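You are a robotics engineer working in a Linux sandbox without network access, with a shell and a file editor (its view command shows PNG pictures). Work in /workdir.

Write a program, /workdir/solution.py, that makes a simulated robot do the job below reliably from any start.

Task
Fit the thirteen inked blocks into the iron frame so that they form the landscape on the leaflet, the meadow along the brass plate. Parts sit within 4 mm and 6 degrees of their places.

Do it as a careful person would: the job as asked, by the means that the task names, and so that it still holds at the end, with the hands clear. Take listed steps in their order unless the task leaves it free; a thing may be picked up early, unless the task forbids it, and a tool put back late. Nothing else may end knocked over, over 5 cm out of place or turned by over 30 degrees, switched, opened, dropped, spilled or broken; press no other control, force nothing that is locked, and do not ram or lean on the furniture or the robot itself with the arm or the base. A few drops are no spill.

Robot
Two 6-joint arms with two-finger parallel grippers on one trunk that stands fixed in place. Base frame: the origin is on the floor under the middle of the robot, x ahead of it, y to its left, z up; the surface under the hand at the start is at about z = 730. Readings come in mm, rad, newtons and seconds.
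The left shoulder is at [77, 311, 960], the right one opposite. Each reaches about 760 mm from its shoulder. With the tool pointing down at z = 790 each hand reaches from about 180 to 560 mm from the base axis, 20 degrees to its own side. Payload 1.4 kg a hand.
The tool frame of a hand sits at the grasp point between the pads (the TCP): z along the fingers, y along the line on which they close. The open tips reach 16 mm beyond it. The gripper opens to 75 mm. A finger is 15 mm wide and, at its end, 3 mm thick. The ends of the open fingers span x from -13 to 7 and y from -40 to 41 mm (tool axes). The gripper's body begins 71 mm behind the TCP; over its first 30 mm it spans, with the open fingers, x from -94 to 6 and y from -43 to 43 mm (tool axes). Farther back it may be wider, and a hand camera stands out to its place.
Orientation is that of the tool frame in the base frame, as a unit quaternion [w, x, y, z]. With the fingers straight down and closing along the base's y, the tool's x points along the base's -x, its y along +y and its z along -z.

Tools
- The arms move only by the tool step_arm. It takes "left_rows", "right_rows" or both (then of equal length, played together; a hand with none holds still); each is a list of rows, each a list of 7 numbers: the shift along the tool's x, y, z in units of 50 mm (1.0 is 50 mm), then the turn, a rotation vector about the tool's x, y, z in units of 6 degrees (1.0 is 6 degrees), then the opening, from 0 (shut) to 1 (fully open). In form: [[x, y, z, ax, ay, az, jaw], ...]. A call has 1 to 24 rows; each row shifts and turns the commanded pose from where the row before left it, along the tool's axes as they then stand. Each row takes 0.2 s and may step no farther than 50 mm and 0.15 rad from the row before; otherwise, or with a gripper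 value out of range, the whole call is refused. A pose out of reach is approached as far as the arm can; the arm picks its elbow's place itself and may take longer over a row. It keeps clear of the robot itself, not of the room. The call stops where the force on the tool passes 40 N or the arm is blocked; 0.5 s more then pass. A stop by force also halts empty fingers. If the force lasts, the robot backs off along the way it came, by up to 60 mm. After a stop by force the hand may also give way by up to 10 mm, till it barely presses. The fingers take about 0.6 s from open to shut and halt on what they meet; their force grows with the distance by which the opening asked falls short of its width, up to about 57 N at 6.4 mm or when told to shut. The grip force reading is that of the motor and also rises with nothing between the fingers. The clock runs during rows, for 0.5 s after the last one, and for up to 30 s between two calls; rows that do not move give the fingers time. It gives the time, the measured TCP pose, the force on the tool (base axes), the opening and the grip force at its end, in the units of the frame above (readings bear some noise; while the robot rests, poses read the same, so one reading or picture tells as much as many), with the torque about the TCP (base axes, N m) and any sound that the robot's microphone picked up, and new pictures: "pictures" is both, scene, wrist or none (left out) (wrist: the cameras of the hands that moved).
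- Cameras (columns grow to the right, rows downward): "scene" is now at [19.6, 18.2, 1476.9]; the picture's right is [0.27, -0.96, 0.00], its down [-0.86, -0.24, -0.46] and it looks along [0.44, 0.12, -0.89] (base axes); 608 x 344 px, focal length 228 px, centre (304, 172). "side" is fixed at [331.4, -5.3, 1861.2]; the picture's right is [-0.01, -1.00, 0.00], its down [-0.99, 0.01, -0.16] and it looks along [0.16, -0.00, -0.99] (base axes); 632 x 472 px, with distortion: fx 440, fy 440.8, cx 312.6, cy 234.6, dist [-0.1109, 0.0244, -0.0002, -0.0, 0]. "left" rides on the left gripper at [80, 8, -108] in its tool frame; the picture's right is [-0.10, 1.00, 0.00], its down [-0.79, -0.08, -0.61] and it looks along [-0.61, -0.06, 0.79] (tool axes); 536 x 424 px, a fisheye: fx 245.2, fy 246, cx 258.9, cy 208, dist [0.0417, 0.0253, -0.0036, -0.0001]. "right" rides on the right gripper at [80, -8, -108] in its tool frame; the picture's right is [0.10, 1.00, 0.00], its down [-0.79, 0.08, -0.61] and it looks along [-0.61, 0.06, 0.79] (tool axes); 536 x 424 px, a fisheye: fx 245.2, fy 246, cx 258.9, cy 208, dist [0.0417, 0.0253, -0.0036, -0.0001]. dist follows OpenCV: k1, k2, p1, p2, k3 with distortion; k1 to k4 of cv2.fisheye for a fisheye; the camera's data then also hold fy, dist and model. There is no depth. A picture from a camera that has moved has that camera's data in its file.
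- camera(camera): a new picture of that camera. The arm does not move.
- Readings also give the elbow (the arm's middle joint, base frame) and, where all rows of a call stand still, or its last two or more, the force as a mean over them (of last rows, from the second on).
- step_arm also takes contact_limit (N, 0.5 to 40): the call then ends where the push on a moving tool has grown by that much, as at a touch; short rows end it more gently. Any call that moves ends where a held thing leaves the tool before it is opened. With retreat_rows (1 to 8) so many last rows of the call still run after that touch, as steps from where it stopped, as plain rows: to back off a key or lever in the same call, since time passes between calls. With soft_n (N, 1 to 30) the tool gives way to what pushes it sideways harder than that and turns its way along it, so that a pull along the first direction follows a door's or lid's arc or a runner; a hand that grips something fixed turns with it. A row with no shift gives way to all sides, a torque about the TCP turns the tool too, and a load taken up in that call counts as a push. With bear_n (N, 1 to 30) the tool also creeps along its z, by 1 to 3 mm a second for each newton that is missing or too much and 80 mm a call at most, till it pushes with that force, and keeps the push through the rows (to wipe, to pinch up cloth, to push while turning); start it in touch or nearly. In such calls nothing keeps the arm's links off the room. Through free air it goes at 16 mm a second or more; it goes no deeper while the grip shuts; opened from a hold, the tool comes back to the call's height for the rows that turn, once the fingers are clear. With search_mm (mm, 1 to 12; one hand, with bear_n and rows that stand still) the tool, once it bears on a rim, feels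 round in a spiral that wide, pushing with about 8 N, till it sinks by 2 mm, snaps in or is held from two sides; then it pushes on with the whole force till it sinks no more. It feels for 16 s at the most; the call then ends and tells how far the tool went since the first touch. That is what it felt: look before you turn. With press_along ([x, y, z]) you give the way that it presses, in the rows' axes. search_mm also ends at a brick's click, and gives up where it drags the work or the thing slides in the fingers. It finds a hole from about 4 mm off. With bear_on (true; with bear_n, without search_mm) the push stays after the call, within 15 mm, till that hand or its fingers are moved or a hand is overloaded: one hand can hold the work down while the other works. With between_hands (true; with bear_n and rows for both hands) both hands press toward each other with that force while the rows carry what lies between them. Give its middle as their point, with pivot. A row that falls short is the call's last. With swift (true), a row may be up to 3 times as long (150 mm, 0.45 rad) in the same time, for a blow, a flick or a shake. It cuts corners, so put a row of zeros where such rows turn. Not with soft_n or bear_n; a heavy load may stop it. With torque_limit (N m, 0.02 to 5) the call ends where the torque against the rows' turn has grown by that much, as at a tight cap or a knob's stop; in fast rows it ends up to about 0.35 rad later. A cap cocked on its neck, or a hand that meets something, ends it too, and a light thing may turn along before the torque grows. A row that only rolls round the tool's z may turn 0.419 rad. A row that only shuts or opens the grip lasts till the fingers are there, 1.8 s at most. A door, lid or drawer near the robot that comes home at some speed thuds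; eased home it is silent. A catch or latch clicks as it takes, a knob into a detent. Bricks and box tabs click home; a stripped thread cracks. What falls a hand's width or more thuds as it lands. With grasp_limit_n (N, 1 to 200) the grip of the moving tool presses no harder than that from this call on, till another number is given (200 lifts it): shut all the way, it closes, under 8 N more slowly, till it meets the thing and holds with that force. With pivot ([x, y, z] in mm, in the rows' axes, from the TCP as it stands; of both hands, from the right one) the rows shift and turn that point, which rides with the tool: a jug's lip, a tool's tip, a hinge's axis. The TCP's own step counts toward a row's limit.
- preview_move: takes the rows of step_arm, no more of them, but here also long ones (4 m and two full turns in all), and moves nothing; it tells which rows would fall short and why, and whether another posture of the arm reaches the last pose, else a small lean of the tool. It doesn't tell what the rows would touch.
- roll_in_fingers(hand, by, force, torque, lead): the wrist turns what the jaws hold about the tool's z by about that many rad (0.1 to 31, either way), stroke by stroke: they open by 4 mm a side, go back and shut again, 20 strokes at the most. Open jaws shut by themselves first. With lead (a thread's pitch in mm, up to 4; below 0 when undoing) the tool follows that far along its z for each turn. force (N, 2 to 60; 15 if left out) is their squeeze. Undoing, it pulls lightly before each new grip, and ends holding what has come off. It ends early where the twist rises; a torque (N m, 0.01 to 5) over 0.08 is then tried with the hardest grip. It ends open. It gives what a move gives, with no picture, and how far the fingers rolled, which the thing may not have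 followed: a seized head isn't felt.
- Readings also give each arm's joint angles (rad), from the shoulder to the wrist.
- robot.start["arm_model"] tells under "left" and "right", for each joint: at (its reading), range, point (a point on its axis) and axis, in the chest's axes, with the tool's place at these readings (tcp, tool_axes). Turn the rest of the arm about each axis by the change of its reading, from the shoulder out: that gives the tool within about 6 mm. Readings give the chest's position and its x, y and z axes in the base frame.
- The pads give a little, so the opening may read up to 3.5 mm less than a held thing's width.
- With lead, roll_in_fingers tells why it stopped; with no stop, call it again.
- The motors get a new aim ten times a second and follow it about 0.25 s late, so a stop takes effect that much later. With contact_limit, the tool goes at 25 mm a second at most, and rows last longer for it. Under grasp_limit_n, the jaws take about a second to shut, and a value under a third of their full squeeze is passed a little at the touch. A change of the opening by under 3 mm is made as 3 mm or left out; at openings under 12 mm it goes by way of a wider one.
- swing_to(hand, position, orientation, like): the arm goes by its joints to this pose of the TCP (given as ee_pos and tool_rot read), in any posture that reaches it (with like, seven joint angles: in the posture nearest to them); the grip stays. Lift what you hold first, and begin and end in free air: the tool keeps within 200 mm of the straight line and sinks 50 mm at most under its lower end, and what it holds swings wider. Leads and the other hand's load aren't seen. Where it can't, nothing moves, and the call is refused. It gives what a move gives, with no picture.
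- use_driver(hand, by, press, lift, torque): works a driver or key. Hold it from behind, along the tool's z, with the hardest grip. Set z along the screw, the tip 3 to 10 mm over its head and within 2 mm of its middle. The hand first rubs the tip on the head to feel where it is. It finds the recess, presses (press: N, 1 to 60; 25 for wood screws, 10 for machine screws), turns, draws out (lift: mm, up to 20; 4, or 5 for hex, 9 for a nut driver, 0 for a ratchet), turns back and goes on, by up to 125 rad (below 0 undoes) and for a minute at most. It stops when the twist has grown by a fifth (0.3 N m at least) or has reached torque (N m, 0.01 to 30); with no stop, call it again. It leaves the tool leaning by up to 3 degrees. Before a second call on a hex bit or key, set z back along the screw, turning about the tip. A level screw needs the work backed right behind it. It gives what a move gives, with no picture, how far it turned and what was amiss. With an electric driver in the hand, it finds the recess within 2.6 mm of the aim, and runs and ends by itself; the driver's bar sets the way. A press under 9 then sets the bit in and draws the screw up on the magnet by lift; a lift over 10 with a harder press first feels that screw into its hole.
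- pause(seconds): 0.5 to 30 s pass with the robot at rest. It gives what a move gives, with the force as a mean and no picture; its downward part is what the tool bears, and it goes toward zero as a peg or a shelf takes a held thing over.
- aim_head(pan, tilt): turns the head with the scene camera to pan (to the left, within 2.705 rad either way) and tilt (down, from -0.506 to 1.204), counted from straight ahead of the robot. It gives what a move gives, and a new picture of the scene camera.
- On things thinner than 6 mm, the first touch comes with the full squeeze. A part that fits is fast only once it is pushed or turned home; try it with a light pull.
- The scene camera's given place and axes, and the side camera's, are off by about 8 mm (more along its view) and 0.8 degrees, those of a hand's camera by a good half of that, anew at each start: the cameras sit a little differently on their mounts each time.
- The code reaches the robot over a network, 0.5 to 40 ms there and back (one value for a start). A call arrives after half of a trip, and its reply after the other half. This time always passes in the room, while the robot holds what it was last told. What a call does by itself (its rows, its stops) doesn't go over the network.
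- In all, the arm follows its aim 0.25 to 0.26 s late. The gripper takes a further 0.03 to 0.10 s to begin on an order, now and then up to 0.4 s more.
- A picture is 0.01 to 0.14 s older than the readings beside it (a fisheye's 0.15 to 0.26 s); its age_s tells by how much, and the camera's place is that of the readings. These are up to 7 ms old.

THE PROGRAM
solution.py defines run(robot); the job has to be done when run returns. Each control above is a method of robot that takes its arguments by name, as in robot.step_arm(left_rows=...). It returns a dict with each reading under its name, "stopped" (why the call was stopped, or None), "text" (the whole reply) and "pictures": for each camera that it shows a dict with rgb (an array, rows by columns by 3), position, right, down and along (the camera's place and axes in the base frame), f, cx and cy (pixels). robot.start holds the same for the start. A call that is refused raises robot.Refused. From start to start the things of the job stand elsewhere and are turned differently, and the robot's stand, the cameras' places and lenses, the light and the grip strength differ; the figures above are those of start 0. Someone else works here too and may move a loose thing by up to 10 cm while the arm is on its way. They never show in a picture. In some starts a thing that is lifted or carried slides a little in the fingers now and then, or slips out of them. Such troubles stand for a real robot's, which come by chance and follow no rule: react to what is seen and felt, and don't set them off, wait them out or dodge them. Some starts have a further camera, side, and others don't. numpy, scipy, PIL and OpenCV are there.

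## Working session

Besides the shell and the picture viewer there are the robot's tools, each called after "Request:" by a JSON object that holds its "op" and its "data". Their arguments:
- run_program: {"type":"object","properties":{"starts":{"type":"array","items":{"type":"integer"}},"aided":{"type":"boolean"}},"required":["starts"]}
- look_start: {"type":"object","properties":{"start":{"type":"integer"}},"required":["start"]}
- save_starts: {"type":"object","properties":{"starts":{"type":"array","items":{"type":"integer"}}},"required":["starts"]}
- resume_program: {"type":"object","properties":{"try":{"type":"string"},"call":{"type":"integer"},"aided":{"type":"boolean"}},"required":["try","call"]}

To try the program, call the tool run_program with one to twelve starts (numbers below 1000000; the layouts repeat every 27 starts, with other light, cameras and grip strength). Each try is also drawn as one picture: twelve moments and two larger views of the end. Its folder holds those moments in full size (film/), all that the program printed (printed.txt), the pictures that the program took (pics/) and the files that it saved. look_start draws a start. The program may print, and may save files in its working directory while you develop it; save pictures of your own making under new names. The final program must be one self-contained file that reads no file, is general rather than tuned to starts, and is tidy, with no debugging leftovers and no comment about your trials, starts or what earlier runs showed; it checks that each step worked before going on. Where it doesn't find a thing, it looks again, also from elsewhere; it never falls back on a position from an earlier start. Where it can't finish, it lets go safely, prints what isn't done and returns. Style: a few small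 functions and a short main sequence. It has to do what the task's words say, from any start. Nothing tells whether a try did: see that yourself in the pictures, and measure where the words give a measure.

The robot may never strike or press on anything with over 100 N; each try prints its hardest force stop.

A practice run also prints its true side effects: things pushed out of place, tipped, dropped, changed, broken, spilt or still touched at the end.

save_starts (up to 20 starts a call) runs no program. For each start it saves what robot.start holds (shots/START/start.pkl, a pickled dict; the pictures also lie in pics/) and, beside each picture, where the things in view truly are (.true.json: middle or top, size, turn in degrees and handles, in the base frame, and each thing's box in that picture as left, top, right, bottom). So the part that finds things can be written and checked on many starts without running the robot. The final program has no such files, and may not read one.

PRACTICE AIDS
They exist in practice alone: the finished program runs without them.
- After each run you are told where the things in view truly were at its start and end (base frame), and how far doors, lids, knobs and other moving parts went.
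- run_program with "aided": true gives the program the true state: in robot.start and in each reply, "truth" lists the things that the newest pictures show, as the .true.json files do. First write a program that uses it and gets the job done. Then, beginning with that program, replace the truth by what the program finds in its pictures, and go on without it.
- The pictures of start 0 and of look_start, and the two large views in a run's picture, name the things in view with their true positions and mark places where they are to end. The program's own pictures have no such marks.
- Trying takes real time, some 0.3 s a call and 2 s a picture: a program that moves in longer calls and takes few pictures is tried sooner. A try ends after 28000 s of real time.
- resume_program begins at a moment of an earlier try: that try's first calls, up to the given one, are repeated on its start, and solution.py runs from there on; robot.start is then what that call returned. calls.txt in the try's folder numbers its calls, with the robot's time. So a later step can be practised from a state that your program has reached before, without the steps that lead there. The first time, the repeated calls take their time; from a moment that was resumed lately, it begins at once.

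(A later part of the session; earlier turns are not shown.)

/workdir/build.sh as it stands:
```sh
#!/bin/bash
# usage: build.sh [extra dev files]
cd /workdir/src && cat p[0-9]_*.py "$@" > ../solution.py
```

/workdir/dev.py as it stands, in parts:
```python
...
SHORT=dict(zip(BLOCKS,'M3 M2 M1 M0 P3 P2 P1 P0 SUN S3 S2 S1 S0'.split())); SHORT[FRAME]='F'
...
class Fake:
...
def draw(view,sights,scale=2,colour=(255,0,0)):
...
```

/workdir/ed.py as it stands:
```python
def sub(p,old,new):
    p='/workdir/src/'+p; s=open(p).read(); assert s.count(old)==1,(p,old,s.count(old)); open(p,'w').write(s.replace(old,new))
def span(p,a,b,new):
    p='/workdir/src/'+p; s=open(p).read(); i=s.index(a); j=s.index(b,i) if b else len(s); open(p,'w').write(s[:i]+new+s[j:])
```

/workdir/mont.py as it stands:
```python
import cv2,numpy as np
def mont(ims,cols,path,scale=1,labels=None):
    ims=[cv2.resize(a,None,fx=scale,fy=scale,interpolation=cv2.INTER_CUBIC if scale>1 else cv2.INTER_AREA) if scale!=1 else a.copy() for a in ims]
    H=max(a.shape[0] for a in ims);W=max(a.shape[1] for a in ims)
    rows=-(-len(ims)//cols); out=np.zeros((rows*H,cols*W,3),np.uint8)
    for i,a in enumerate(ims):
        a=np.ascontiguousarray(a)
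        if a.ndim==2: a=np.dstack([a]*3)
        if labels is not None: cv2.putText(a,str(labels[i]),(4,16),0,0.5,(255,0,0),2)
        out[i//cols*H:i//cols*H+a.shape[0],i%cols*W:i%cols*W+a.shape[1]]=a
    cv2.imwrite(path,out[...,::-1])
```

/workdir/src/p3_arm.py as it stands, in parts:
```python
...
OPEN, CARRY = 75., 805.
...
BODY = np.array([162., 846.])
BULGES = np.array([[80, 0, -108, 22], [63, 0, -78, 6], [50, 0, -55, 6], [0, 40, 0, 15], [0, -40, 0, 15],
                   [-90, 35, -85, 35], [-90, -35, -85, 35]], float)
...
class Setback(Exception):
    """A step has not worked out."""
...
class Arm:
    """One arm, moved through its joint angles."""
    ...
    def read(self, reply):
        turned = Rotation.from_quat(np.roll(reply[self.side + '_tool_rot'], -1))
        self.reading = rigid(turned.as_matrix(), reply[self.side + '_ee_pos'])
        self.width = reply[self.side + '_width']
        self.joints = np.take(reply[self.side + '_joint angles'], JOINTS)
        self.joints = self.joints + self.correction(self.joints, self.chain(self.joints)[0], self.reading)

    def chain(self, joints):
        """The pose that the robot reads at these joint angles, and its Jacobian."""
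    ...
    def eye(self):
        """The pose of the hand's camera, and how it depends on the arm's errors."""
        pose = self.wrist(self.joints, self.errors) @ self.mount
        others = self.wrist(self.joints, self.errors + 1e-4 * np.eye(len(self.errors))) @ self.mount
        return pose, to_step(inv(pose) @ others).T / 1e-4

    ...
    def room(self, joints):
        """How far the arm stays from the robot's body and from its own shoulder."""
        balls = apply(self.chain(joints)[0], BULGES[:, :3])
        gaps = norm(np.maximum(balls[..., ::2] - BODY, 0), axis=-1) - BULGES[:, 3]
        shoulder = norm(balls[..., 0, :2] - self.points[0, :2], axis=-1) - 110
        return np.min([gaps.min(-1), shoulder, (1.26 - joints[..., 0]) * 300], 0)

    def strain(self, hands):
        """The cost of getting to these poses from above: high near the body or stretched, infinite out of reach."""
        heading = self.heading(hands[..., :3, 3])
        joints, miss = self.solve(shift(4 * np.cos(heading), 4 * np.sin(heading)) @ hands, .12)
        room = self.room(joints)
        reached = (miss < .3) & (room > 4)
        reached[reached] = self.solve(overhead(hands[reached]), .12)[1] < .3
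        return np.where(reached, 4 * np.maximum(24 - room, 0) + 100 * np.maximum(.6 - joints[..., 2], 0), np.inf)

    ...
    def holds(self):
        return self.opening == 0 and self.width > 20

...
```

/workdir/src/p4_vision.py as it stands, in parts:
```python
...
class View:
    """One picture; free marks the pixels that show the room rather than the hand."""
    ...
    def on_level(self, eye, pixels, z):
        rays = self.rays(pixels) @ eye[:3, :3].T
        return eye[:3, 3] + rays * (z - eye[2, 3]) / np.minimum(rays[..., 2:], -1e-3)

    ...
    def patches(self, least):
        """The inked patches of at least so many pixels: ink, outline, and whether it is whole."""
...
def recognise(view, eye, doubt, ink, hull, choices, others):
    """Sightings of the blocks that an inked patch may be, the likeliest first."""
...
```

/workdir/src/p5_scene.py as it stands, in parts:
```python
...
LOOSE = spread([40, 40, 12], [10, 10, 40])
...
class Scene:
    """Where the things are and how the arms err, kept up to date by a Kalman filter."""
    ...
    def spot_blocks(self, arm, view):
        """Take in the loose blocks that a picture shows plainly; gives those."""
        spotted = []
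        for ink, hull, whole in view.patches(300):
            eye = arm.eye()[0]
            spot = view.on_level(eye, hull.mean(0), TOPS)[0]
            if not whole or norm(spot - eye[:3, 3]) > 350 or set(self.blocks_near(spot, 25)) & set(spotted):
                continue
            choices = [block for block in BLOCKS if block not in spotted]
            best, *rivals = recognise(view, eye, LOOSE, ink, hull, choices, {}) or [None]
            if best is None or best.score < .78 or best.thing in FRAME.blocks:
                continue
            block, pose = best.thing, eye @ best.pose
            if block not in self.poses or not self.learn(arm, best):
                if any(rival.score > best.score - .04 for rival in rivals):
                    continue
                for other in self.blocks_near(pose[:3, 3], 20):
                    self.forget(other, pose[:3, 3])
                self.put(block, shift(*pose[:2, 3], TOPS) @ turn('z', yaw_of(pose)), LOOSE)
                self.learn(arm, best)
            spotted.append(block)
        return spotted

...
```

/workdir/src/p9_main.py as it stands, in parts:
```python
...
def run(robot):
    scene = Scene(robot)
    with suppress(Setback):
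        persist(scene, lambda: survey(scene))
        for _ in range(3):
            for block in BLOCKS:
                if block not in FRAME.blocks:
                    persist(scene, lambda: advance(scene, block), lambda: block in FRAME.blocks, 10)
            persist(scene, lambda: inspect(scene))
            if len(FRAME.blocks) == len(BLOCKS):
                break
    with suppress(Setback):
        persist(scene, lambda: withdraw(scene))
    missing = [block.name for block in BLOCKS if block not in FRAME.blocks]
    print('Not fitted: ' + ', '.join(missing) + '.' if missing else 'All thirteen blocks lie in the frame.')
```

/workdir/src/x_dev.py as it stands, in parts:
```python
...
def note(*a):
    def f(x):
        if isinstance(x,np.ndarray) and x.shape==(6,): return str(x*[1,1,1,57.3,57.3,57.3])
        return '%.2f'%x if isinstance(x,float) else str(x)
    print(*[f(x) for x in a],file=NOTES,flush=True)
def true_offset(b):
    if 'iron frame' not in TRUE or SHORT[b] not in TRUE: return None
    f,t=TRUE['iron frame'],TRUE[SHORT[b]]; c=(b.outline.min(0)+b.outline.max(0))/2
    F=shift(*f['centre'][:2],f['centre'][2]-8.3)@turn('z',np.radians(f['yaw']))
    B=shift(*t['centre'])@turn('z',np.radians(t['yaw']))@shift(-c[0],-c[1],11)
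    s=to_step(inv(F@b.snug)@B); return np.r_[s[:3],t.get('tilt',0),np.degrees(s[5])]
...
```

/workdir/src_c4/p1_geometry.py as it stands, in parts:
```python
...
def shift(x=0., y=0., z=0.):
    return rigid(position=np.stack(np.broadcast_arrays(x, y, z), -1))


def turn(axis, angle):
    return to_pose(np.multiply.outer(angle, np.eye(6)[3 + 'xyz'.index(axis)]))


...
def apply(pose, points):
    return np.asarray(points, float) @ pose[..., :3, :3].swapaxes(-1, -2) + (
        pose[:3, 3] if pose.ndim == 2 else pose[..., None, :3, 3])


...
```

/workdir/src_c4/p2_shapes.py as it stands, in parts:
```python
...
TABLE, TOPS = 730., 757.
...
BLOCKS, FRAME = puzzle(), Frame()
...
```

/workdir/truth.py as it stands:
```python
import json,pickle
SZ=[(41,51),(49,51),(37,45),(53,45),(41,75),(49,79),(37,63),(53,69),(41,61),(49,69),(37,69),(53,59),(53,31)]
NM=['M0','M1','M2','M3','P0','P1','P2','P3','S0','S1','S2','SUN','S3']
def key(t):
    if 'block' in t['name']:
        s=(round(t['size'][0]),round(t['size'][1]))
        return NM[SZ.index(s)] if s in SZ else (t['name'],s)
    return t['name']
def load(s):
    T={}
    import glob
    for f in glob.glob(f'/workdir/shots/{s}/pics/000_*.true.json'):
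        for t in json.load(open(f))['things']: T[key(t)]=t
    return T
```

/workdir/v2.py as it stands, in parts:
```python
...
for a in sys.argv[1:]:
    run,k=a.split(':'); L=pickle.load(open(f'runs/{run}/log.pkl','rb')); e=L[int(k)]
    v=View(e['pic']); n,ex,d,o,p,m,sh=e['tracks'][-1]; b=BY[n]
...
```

```bash
cd /workdir && cat > d7.py <<'E'
from dev import *
np.set_printoptions(precision=1,suppress=True,linewidth=220)
st=pickle.load(open('shots/14/start.pkl','rb')); sc=Scene(Fake(st)); A={a.side:a for a in sc.arms}
G=pickle.load(open('runs/017_start68/gl.pkl','rb'))
for i,g in enumerate(G):
    if 27<g['pic']<37:
        a=A[g['side']]; P=a.chain(np.array([g['goal'],g['joints']]))[0]
        balls=apply(P[1],BULGES[:,:3]); gaps=norm(np.maximum(balls[...,::2]-BODY,0),axis=-1)-BULGES[:,3]
        print(i,g['pic'],g['side'][0],'STOP' if np.all(g['aim']==g['joints']) else '    ','goal',P[0,:3,3],'got',P[1,:3,3],'x',(P[1,:3,0]*10),'z',P[1,:3,2]*10,'cam',balls[0],'gaps',gaps,'%.0f'%a.room(g['joints']),np.degrees(g['joints']).round())
E
python d7.py; grep -n 'DRAG sky block 4' -A3 runs/017_start62/notes.txt | head; python - <<'E'
import pickle
L=pickle.load(open('/workdir/runs/017_start62/log.pkl','rb'))
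for k in range(112,119): print(k,{n:p[:3,3].round().tolist() for n,p in L[k]['poses'].items() if n[0]=='S'})
E
```

```text
44 28 l      goal [ 275.   415.3  953.5] got [ 275.6  415.4  955.5] x [-9.6 -2.8  0.1] z [ -0.1  -0.1 -10. ] cam [  200.    393.9  1064.5] gaps [ 199.8  189.9  171.9  134.8  151.1  236.8  251.1] 58 [-26.   4. 106.  71.  90. -10.]
45 28 r      goal [ 226.7 -254.8  816. ] got [ 229.1 -255.8  818.3] x [-3.7  9.3 -0. ] z [  0.3   0.1 -10. ] cam [ 196.1 -182.5  926.1] gaps [  65.    59.    48.2   89.3   14.8  107.3   50.6] 15 [  0.  -8. 152.  34.  89.  69.]
46 29 r STOP goal [ 219.  -257.9  781.1] got [ 220.1 -257.   784.3] x [-3.6  9.3 -0.2] z [  0.4  -0.  -10. ] cam [ 186.9 -182.1  890.9] gaps [ 29.3  29.6  31.8  80.3   5.8  87.6  24.4] 6 [  1.  -2. 158.  22.  90.  70.]
47 29 r      goal [ 227.2 -257.   818.6] got [ 225.5 -256.8  816.2] x [-3.6  9.3 -0.2] z [  0.3  -0.1 -10. ] cam [ 192.6 -181.5  922.7] gaps [  60.6   54.4   43.7   85.7   11.2  103.5   47.4] 11 [  1.  -8. 153.  34.  90.  70.]
48 29 r      goal [ 227.1 -258.2  818.7] got [ 227.9 -258.7  818.7] x [-3.6  9.3 -0.3] z [  0.5  -0.1 -10. ] cam [ 193.3 -182.8  924.2] gaps [  62.2   56.4   46.    88.1   13.6  105.7   49.8] 14 [  1. -10. 153.  34.  91.  69.]
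49 30 r STOP goal [ 218.1 -259.3  781.2] got [ 219.7 -258.2  787. ] x [-3.6  9.3 -0.3] z [  0.4  -0.1 -10. ] cam [ 186.3 -182.1  892.7] gaps [ 30.6  30.1  31.3  79.9   5.4  87.8  25.5] 5 [  1.  -3. 158.  23.  91.  70.]
50 30 r      goal [ 225.6 -258.3  819.5] got [ 223.5 -258.3  817. ] x [-3.6  9.3 -0.3] z [  0.4  -0.2 -10. ] cam [ 191.1 -181.6  922.6] gaps [  59.9   53.4   42.4   83.9    9.2  101.9   46.7] 9 [  1.  -9. 153.  34.  91.  70.]
51 30 r      goal [ 225.5 -259.8  819.5] got [ 226.  -259.6  819.6] x [-3.6  9.3 -0.3] z [  0.5  -0.2 -10. ] cam [ 192.5 -182.9  924.8] gaps [  62.5   56.3   45.3   86.4   11.7  104.9   49.9] 12 [  1. -10. 153.  35.  91.  70.]
52 31 r STOP goal [ 217.7 -259.5  781.7] got [ 219.7 -258.6  788.1] x [-3.6  9.3 -0.3] z [  0.4  -0.2 -10. ] cam [ 186.6 -182.1  893.6] gaps [ 31.6  30.7  31.5  79.9   5.4  88.3  26.3] 5 [  1.  -3. 157.  24.  91.  70.]
53 31 r      goal [ 225.2 -258.7  820.4] got [ 223.4 -258.6  818.3] x [-3.6  9.3 -0.3] z [  0.3  -0.2 -10. ] cam [ 191.3 -182.1  924.1] gaps [  61.4   54.7   43.2   83.8    9.1  102.7   47.9] 9 [  1.  -9. 153.  35.  91.  70.]
54 31 r      goal [ 225.1 -260.   820.5] got [ 225.  -260.8  820.4] x [-3.6  9.3 -0.4] z [  0.4  -0.2 -10. ] cam [ 191.8 -183.7  925.4] gaps [  62.8   56.3   44.9   85.4   10.7  104.6   50.2] 11 [  1. -10. 153.  35.  91.  70.]
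55 32 r STOP goal [ 218.1 -259.3  781.7] got [ 220.1 -258.8  789.9] x [-3.6  9.3 -0.3] z [  0.4  -0.2 -10. ] cam [ 187.4 -182.1  895.4] gaps [ 33.5  32.2  32.1  80.3   5.8  89.5  27.9] 6 [  1.  -3. 157.  25.  91.  70.]
56 32 r      goal [ 225.7 -258.9  820.7] got [ 223.6 -258.7  818.8] x [-3.6  9.3 -0.3] z [  0.3  -0.2 -10. ] cam [ 191.  -182.3  924.5] gaps [  61.7   54.9   43.3   83.9    9.4  103.1   48.4] 9 [  1. -10. 153.  35.  91.  70.]
57 32 r      goal [ 225.4 -261.9  819.9] got [ 224.6 -261.9  818.4] x [-3.7  9.3  0.5] z [  0.1   0.6 -10. ] cam [ 193.8 -193.7  930.1] gaps [  68.    59.8   46.7   84.8   10.4  103.1   45.8] 10 [ -4.  -7. 152.  35.  87.  65.]
58 33 r      goal [ 217.8 -260.7  781.2] got [ 218.8 -261.5  780.9] x [-3.6  9.3  0.5] z [  0.1   0.6 -10. ] cam [ 189.2 -192.9  892.7] gaps [ 32.   31.1  32.4  79.1   4.4  86.8  22.1] 4 [ -4.   1. 157.  22.  87.  65.]
59 34 r      goal [ 218.7 -261.   761.5] got [ 218.1 -260.5  762.1] x [-3.6  9.3  0.5] z [  0.1   0.6 -10. ] cam [ 188.  -192.   873.8] gaps [ 16.1  26.5  31.4  78.4   3.7  85.   19.6] 4 [ -4.   7. 159.  14.  87.  65.]
60 35 r      goal [ 226.4 -260.3  817.9] got [ 226.5 -260.1  817. ] x [-3.6  9.3  0.5] z [  0.    0.6 -10. ] cam [ 197.2 -192.   929.2] gaps [  68.3   60.8   48.4   86.7   12.2  104.5   46.6] 12 [ -3.  -6. 151.  35.  87.  65.]
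61 35 r      goal [293.5 -60.  820.4] got [292.4 -59.6 819.9] x [  0.4 -10.    0.6] z [  0.5  -0.6 -10. ] cam [ 290.4 -133.2  932.3] gaps [ 132.7  134.5  127.5   75.5  155.3   67.   132. ] 67 [ 53.  30. 104.  46.  94. -39.]
62 36 r      goal [295.8 -57.7 777.1] got [296.1 -57.7 776.9] x [  0.4 -10.    0.6] z [  0.5  -0.6 -10. ] cam [ 293.5 -131.5  889.2] gaps [ 116.4  127.   127.1   79.2  159.    56.7  126.6] 57 [ 53.  36. 106.  38.  94. -40.]
63 36 r      goal [295.9 -57.6 759.1] got [295.8 -56.3 762.8] x [  0.4 -10.    0.6] z [  0.5  -0.6 -10. ] cam [ 293.5 -129.6  875.4] gaps [ 112.7  126.3  127.    78.9  158.7   55.4  125.2] 55 [ 53.  39. 107.  36.  95. -40.]
64 36 r      goal [295.4 -57.3 820.8] got [295.1 -58.4 818.8] x [  0.4 -10.    0.7] z [  0.5  -0.7 -10. ] cam [ 293.4 -131.1  931.8] gaps [ 134.9  137.   130.2   78.2  158.    68.   133.6] 68 [ 53.  31. 103.  47.  94. -40.]
65 36 r      goal [306.9 -51.9 848.8] got [306.2 -51.6 846.1] x [-6.8 -7.3 -0.5] z [  0.5   0.2 -10. ] cam [ 246.7 -112.1  950.3] gaps [ 112.4  117.2  113.8   99.9  158.4  161.8  209.2] 100 [46. 30. 97. 50. 91. -1.]
213:DRAG sky block 4 right True 35.55 [ 609.6 -113.5  755. ] [-39.9  -3.1   0. ]
214-SETBACK the sky block 4 has moved
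215:DRAG sky block 4 right True 46.94 [ 667.7 -334.6  749.5] [-139.9    6.3    0. ]
216-SETBACK the sky block 4 is not where it was
217:DRAG sky block 4 right True 35.72 [ 609.9 -112.   754.3] [-39.9  -3.2   0. ]
218-plan sky block 4 right False 35.00 [ 571.2 -118.6  758.3]
219-down [-0.5 -2.1 -0.6] 5.91
220-picked -1.30
112 {'S0': [621.0, 107.0, 752.0], 'S1': [669.0, -466.0, 754.0], 'S2': [652.0, -335.0, 754.0], 'S3': [610.0, -113.0, 755.0]}
113 {'S0': [621.0, 107.0, 752.0], 'S1': [669.0, -466.0, 754.0], 'S2': [652.0, -335.0, 754.0], 'S3': [610.0, -114.0, 755.0]}
114 {'S0': [621.0, 107.0, 752.0], 'S1': [670.0, -466.0, 755.0], 'S3': [668.0, -335.0, 750.0]}
115 {'S0': [621.0, 108.0, 753.0], 'S1': [669.0, -467.0, 754.0], 'S2': [652.0, -335.0, 754.0]}
116 {'S0': [621.0, 108.0, 753.0], 'S1': [668.0, -467.0, 755.0], 'S2': [651.0, -336.0, 754.0], 'S3': [610.0, -112.0, 754.0]}
117 {'S0': [620.0, 109.0, 753.0], 'S1': [669.0, -468.0, 755.0], 'S2': [652.0, -337.0, 755.0], 'S3': [611.0, -113.0, 754.0]}
118 {'S0': [620.0, 109.0, 752.0], 'S1': [669.0, -468.0, 755.0], 'S2': [652.0, -336.0, 754.0]}
```

```bash
cd /workdir && ./build.sh && cat > d8.py <<'E'
from dev import *
run,k=sys.argv[1],int(sys.argv[2]); e=pickle.load(open(f'runs/{run}/log.pkl','rb'))[k]
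st=pickle.load(open('shots/8/start.pkl','rb')); sc=Scene(Fake(st)); a={a.side:a for a in sc.arms}[e['side']]; a.joints=e['joints']; a.errors=e['errors']
v=View(e['pic']); v.free=np.unpackbits(e['free'])[:v.free.size].reshape(v.free.shape); eye=a.eye()[0]; S=[]
for ink,hull,whole in v.patches(300):
    spot=v.on_level(eye,hull.mean(0),TOPS)[0]
    if whole and norm(spot-eye[:3,3])<350:
        r=recognise(v,eye,LOOSE,ink,hull,BLOCKS,{}); print(ink,spot,int(norm(spot-eye[:3,3])),cv2.contourArea(hull),[(SHORT[s.thing],round(s.score,2)) for s in r])
        if r and r[0].score>.78: S.append((r[0].thing,r[0].pose,SHORT[r[0].thing]))
cv2.imwrite('v/a.png',draw(v,S)[...,::-1])
E
python d8.py 017_start62 113
```

```text
meadow [ 732.46 -223.34  757.  ] 262 2455.0 [('M3', np.float64(0.23))]
meadow [ 728.78 -222.92  757.  ] 259 2249.5 [('M3', np.float64(0.24))]
mountain [ 808.28 -251.25  757.  ] 338 2513.0 []
mountain [ 809.27 -244.25  757.  ] 336 2659.5 []
sky [613.21  91.63 757.  ] 258 912.5 [('S0', np.float64(0.92)), ('S3', np.float64(0.5)), ('S1', np.float64(0.47))]
sky [ 656.   -311.78  757.  ] 258 368.5 [('S3', np.float64(0.88))]
sky [ 601.31 -114.18  757.  ] 136 3460.0 [('S3', np.float64(0.79))]
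sky [614.13  91.9  757.  ] 259 1005.0 [('S0', np.float64(0.93)), ('S3', np.float64(0.5)), ('S1', np.float64(0.48))]
sky [ 602.89 -116.44  757.  ] 137 3633.0 [('S3', np.float64(0.79))]
```

View /workdir/v/a.png

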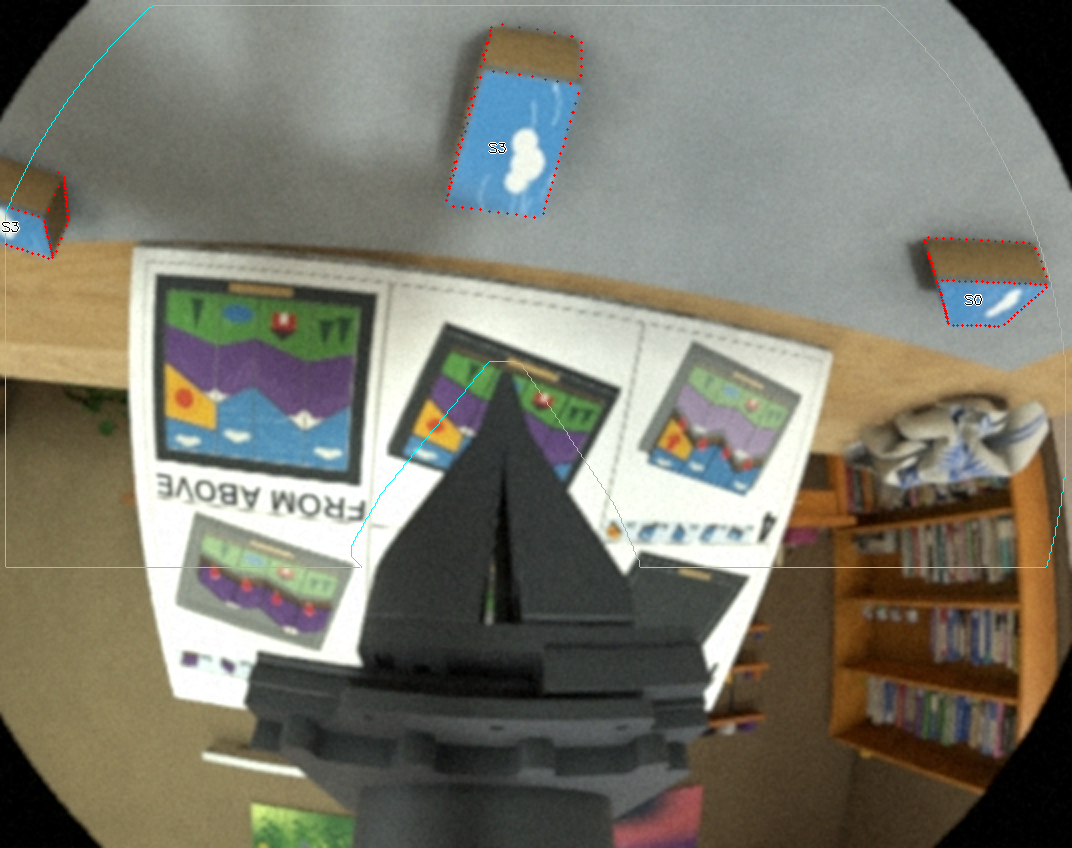

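```bash
cd /workdir && python - <<'E'
from ed import *
sub('p5_scene.py','''        for ink, hull, whole in view.patches(300):''','''        for ink, hull, whole in sorted(view.patches(300), key=lambda patch: -cv2.contourArea(patch[1])):''')
sub('p5_scene.py','''                if any(rival.score''','''                if best.shown < .9 or any(rival.score''')
E
grep -n -m1 -B12 'do not get round' runs/017_start65/notes.txt | grep -E 'track' | tail -1; cat > d9.py <<'E'
from dev import *
np.set_printoptions(precision=0,suppress=True,linewidth=220)
st=pickle.load(open('shots/0/start.pkl','rb')); sc=Scene(Fake(st)); A={a.side:a for a in sc.arms}
G=pickle.load(open(f'runs/{sys.argv[1]}/gl.pkl','rb'))
for i,g in enumerate(G):
    if int(sys.argv[2])<=g['pic']<=int(sys.argv[3]):
        a=A[g['side']]; P=a.chain(np.array([g['aim'],g['joints'],g['goal'],g['start']]))[0]
        print(i,g['pic'],g['side'][0],int(g['free']),'J4',int(g['goal'][2]*1e3),'goal-start',(g['goal']-g['start'])*1e3,'aim-goal',(g['aim']-g['goal'])*1e3,'got-start',(g['joints']-g['start'])*1e3,'want',(P[2]-P[3])[:3,3],'got-goal',(P[1]-P[2])[:3,3])
E
python d9.py 017_start65 83 90
```

```text
120-    track 84 P3 0.94 1.00 [-0.4  0.4  0.9  1.3 -0.8  0.9]
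146 83 l 1 J4 969 goal-start [ -1.   3.  36. -55.   1.   2.] aim-goal [ 6. 13.  8. -8. 10.  7.] got-start [  1.   8.  28. -47.   0.   1.] want [  2.  -1. -11.] got-goal [-1. -1. -0.]
147 83 l 0 J4 989 goal-start [ -2.  12.  29. -45.   0.   1.] aim-goal [ -3.  11.  11. -10.  10.   7.] got-start [ -5.  13.  40. -56.   2.   3.] want [  1.   1. -13.] got-goal [ 0.  2. -3.]
148 83 l 0 J4 956 goal-start [ 32.  16. -44.  28.  -1.  27.] aim-goal [  4.  11. -16.  10.   9.   7.] got-start [ 24.  13. -45.  36.  20.  22.] want [ -6. -16.   3.] got-goal [3. 7. 1.]
149 83 l 0 J4 1092 goal-start [ 13. -67. 137. -75. -22.  11.] aim-goal [  4. -15.  11. -10.  -5.   7.] got-start [  6. -62. 131. -94.  -2.   8.] want [-16.  -2.  -1.] got-goal [ 9.  2. -1.]
150 83 l 0 J4 1034 goal-start [ 11.  25. -52.  47. -20.   7.] aim-goal [  4.  11. -16.  10.  -5.   7.] got-start [  1.  18. -46.  47.  -0.   1.] want [-5. -7.  1.] got-goal [4. 7. 1.]
151 84 l 0 J4 969 goal-start [ -0. -49. -75. 124.  -0.  -0.] aim-goal [  2. -15. -16.  10.  -3.   2.] got-start [ -0. -48. -74. 122.   3.   2.] want [ 0.  0. 41.] got-goal [ 0.  0. -0.]
152 85 l 1 J4 463 goal-start [-697.  258. -506.  -76.   34. -440.] aim-goal [ -3.  11. -16. -10.   7.  -4.] got-start [-697.  260. -528.  -79.   37. -441.] want [186. 351.   7.] got-goal [5. 1. 6.]
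153 86 l 1 J4 388 goal-start [ -1. 100. -54. -29.  -3.   4.] aim-goal [-3. 11. -8. -9. -5.  7.] got-start [ -0.  87. -40. -48.  -2.   8.] want [  4.   1. -38.] got-goal [ 4. -0.  4.]
154 87 l 1 J4 404 goal-start [  1.  39.   2. -19.  -2.  -3.] aim-goal [-5. 15. 11. -3. -5. -3.] got-start [ -0.  41.  37. -32.  -1.  -3.] want [ -2.  -1. -21.] got-goal [ -6.   0. -12.]
155 87 l 1 J4 404 goal-start [  2.  -2. -35.  13.  -0.  -1.] aim-goal [  4. -15. -13.  10.  -5.  -3.] got-start [  6.  -9. -71.  38.  -1.  -2.] want [ 6. -0. 12.] got-goal [ 4. -2. 13.]
156 87 l 1 J4 404 goal-start [ -4.   6.  36. -25.   0.   2.] aim-goal [-4. 14. -1.  2. -5.  6.] got-start [ -6.  20.  46. -28.  -2.   0.] want [ -4.   2. -13.] got-goal [ -4.   0. -11.]
157 87 l 1 J4 404 goal-start [  2. -14. -10.   3.   2.   1.] aim-goal [  2. -13.  -1.   1.   6.   6.] got-start [  3. -22.  -5.   2.   4.   5.] want [ 4. -0. 11.] got-goal [ 1. -1.  3.]
158 87 l 1 J4 404 goal-start [-2.  8. -5.  1. -2. -4.] aim-goal [-3. 10. -2.  1. -6. -3.] got-start [-3.  2. 24. -7. -8. -4.] want [-1.  1. -3.] got-goal [-3. -0. -5.]
159 87 l 1 J4 404 goal-start [  2.   6. -28.   8.   6.   0.] aim-goal [  2.  12. -12.   2.   6.  -3.] got-start [ 3.  3. -7. -5.  9. -0.] want [3. 0. 5.] got-goal [-1. -1. -4.]
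160 88 l 1 J4 378 goal-start [  1.  14. -46.  28.  -2.   0.] aim-goal [ -1.  13. -20.   6.  -3.  -3.] got-start [   1.   27. -100.   51.   -4.   -2.] want [ 2. -1.  4.] got-goal [4. 0. 8.]
161 88 l 1 J4 378 goal-start [ -0. -13.  54. -23.   2.   2.] aim-goal [ -1. -10.  -4.   3.   4.   6.] got-start [ -2. -31.  94. -40.   3.   6.] want [-4. -0. -8.] got-goal [-2.  0. -1.]
162 89 l 1 J4 342 goal-start [  2.  26. -76.  37.   1.  -4.] aim-goal [  1.  13. -20.   6.   3.  -3.] got-start [   2.   42. -127.   59.    1.   -7.] want [ 4. -1.  6.] got-goal [3. 1. 5.]
163 89 l 1 J4 342 goal-start [  0. -16.  51. -22.  -1.   2.] aim-goal [ 1. -4. -5.  7.  3.  5.] got-start [ 0. -5. 21. -2. -0.  0.] want [-3. -1. -5.] got-goal [-0.  0.  2.]
164 89 l 1 J4 342 goal-start [  0. -11.  29. -20.  -1.   2.] aim-goal [ 1. -8.  5. -0.  3.  6.] got-start [  1.  -2.  25. -11.   0.   1.] want [ 0. -0. -2.] got-goal [-3. -1. -4.]
165 89 l 1 J4 342 goal-start [ -1.  -9.   4. -10.  -1.   1.] aim-goal [  1. -11.   7.  -4.   3.   6.] got-start [ -1.  -9. -25.   8.  -2.  -0.] want [3. 1. 4.] got-goal [ 2. -0.  8.]
166 89 l 1 J4 342 goal-start [ -0.  -0.  30. -18.   1.   1.] aim-goal [  1. -11.  17. -10.   3.   6.] got-start [ -1.  -7.  86. -41.   0.   5.] want [-2.  0. -8.] got-goal [ -6.  -1. -12.]
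167 89 l 1 J4 342 goal-start [  0.   7. -57.  24.   1.  -4.] aim-goal [  1.  13. -20.   6.   3.  -3.] got-start [ -1.  14. -68.  28.  -0.  -4.] want [ 6.  1. 12.] got-goal [ 0.  0. -0.]
168 90 l 1 J4 284 goal-start [  0.  36. -45.  23.  -7.  -0.] aim-goal [  2.  11. -15.   5.  -3.  -3.] got-start [ 1.  1.  3. -5. -4. -2.] want [-2. -2. -8.] got-goal [3. 0. 7.]
169 90 l 1 J4 284 goal-start [ -1.  35. -48.  29.  -3.   1.] aim-goal [  2.  11. -15.   5.  -3.  -3.] got-start [  0.  12. -22.  11.  -0.  -0.] want [-3. -0. -7.] got-goal [3. 0. 6.]
170 90 l 1 J4 284 goal-start [ -1.  23. -26.  17.  -3.   1.] aim-goal [  2.  19. -21.  11.  -4.  -3.] got-start [-0. -1.  9.  1. -0. -0.] want [-3. -0. -6.] got-goal [ 1. -0.  4.]
171 90 l 1 J4 284 goal-start [ -1.  24. -35.  16.  -2.   2.] aim-goal [  2.  27. -21.  16.  -5.   6.] got-start [-0.  2. 29. -7. -2.  2.] want [-1.  0. -4.] got-goal [-4. -1. -6.]
172 90 l 1 J4 284 goal-start [ -1.  22. -64.  23.  -0.  -1.] aim-goal [  2.  27. -21.  16.  -5.   6.] got-start [ -0.  14. -38.  19.   0.   2.] want [4. 1. 6.] got-goal [-3. -1. -3.]
173 90 l 1 J4 284 goal-start [ -0.   8. -26.   4.  -1.  -2.] aim-goal [  2.  28. -21.  18.  -5.  -3.] got-start [ 2.  7. -9.  6.  2. -3.] want [3. 1. 3.] got-goal [-4. -1. -5.]
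```

```bash
cd /workdir && python - <<'E'
from ed import *
sub('p3_arm.py','100 * np.maximum(.6 - joints[..., 2], 0)','250 * np.maximum(.65 - joints[..., 2], 0)')
sub('p9_main.py','block in FRAME.blocks, 10)','block in FRAME.blocks, 12)')
E
cat > src/x_fault.py <<'E'

RNG=np.random.default_rng(); FAULT={'armed':False,'frame':True,'last':None}
_insert=insert
def insert(scene,arm,block,held):
    FAULT['armed']=len(FRAME.blocks)>0 and RNG.random()<.55 and scene.setbacks==0
    if not FAULT['armed'] and FAULT['frame'] and len(FRAME.blocks)>=RNG.integers(2,14):
        FAULT['frame']=False; a=RNG.uniform(0,6.3); note('FAULT frame')
        scene.poses[FRAME]=scene.poses[FRAME]@shift(70*np.cos(a),70*np.sin(a))@turn('z',RNG.uniform(-.3,.3))
    _insert(scene,arm,block,held)
_play2=Arm.play
def play(self,aims,**o):
    if FAULT['armed'] and self.holds() and len(aims)>5:
        FAULT['armed']=False; k=int(len(aims)*RNG.uniform(.45,.95)); b=self.load[0]
        real=self.robot; w=(b.width+12)/OPEN
        class R:
            def step_arm(_,**kw):
                rows=kw[self.side+'_rows'][:k+2]
                for r in rows[k-1:]: r[6]=min(w,1)
                return real.step_arm(**{self.side+'_rows':rows})
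        self.robot=R()
        try: _play2(self,aims[:22],**o)
        finally: self.robot=real
        r=real.step_arm(**{self.side+'_rows':[[0,0,0,0,0,0,0]]*3}); self.read(r); self.aim=self.joints
        FAULT['last']=b; note('FAULT drop',SHORT[b],k,len(aims),len(LOG)); raise Setback('dropped on purpose')
    _play2(self,aims,**o)
Arm.play=play
_search=search
def search(scene,block):
    n=len(LOG); _la=look_at
    def la(*a,**k):
        if len(LOG)-n>9: 
            t=TRUE[SHORT[block]]; note('LOST',SHORT[block],t['centre'],t.get('tilt',0)); raise RuntimeError('lost')
        return _la(*a,**k)
    globals()['look_at']=la
    try: _search(scene,block)
    finally: globals()['look_at']=_la
    if FAULT['last'] is block:
        FAULT['last']=None; t=TRUE[SHORT[block]]; note('FOUND',SHORT[block],len(LOG)-n,t['centre'],t.get('tilt',0),true_offset(block))
E
./build.sh x_dev.py x_fault.py; python -c "import solution"; rm -f notes.txt
```

```text
(no output)
```

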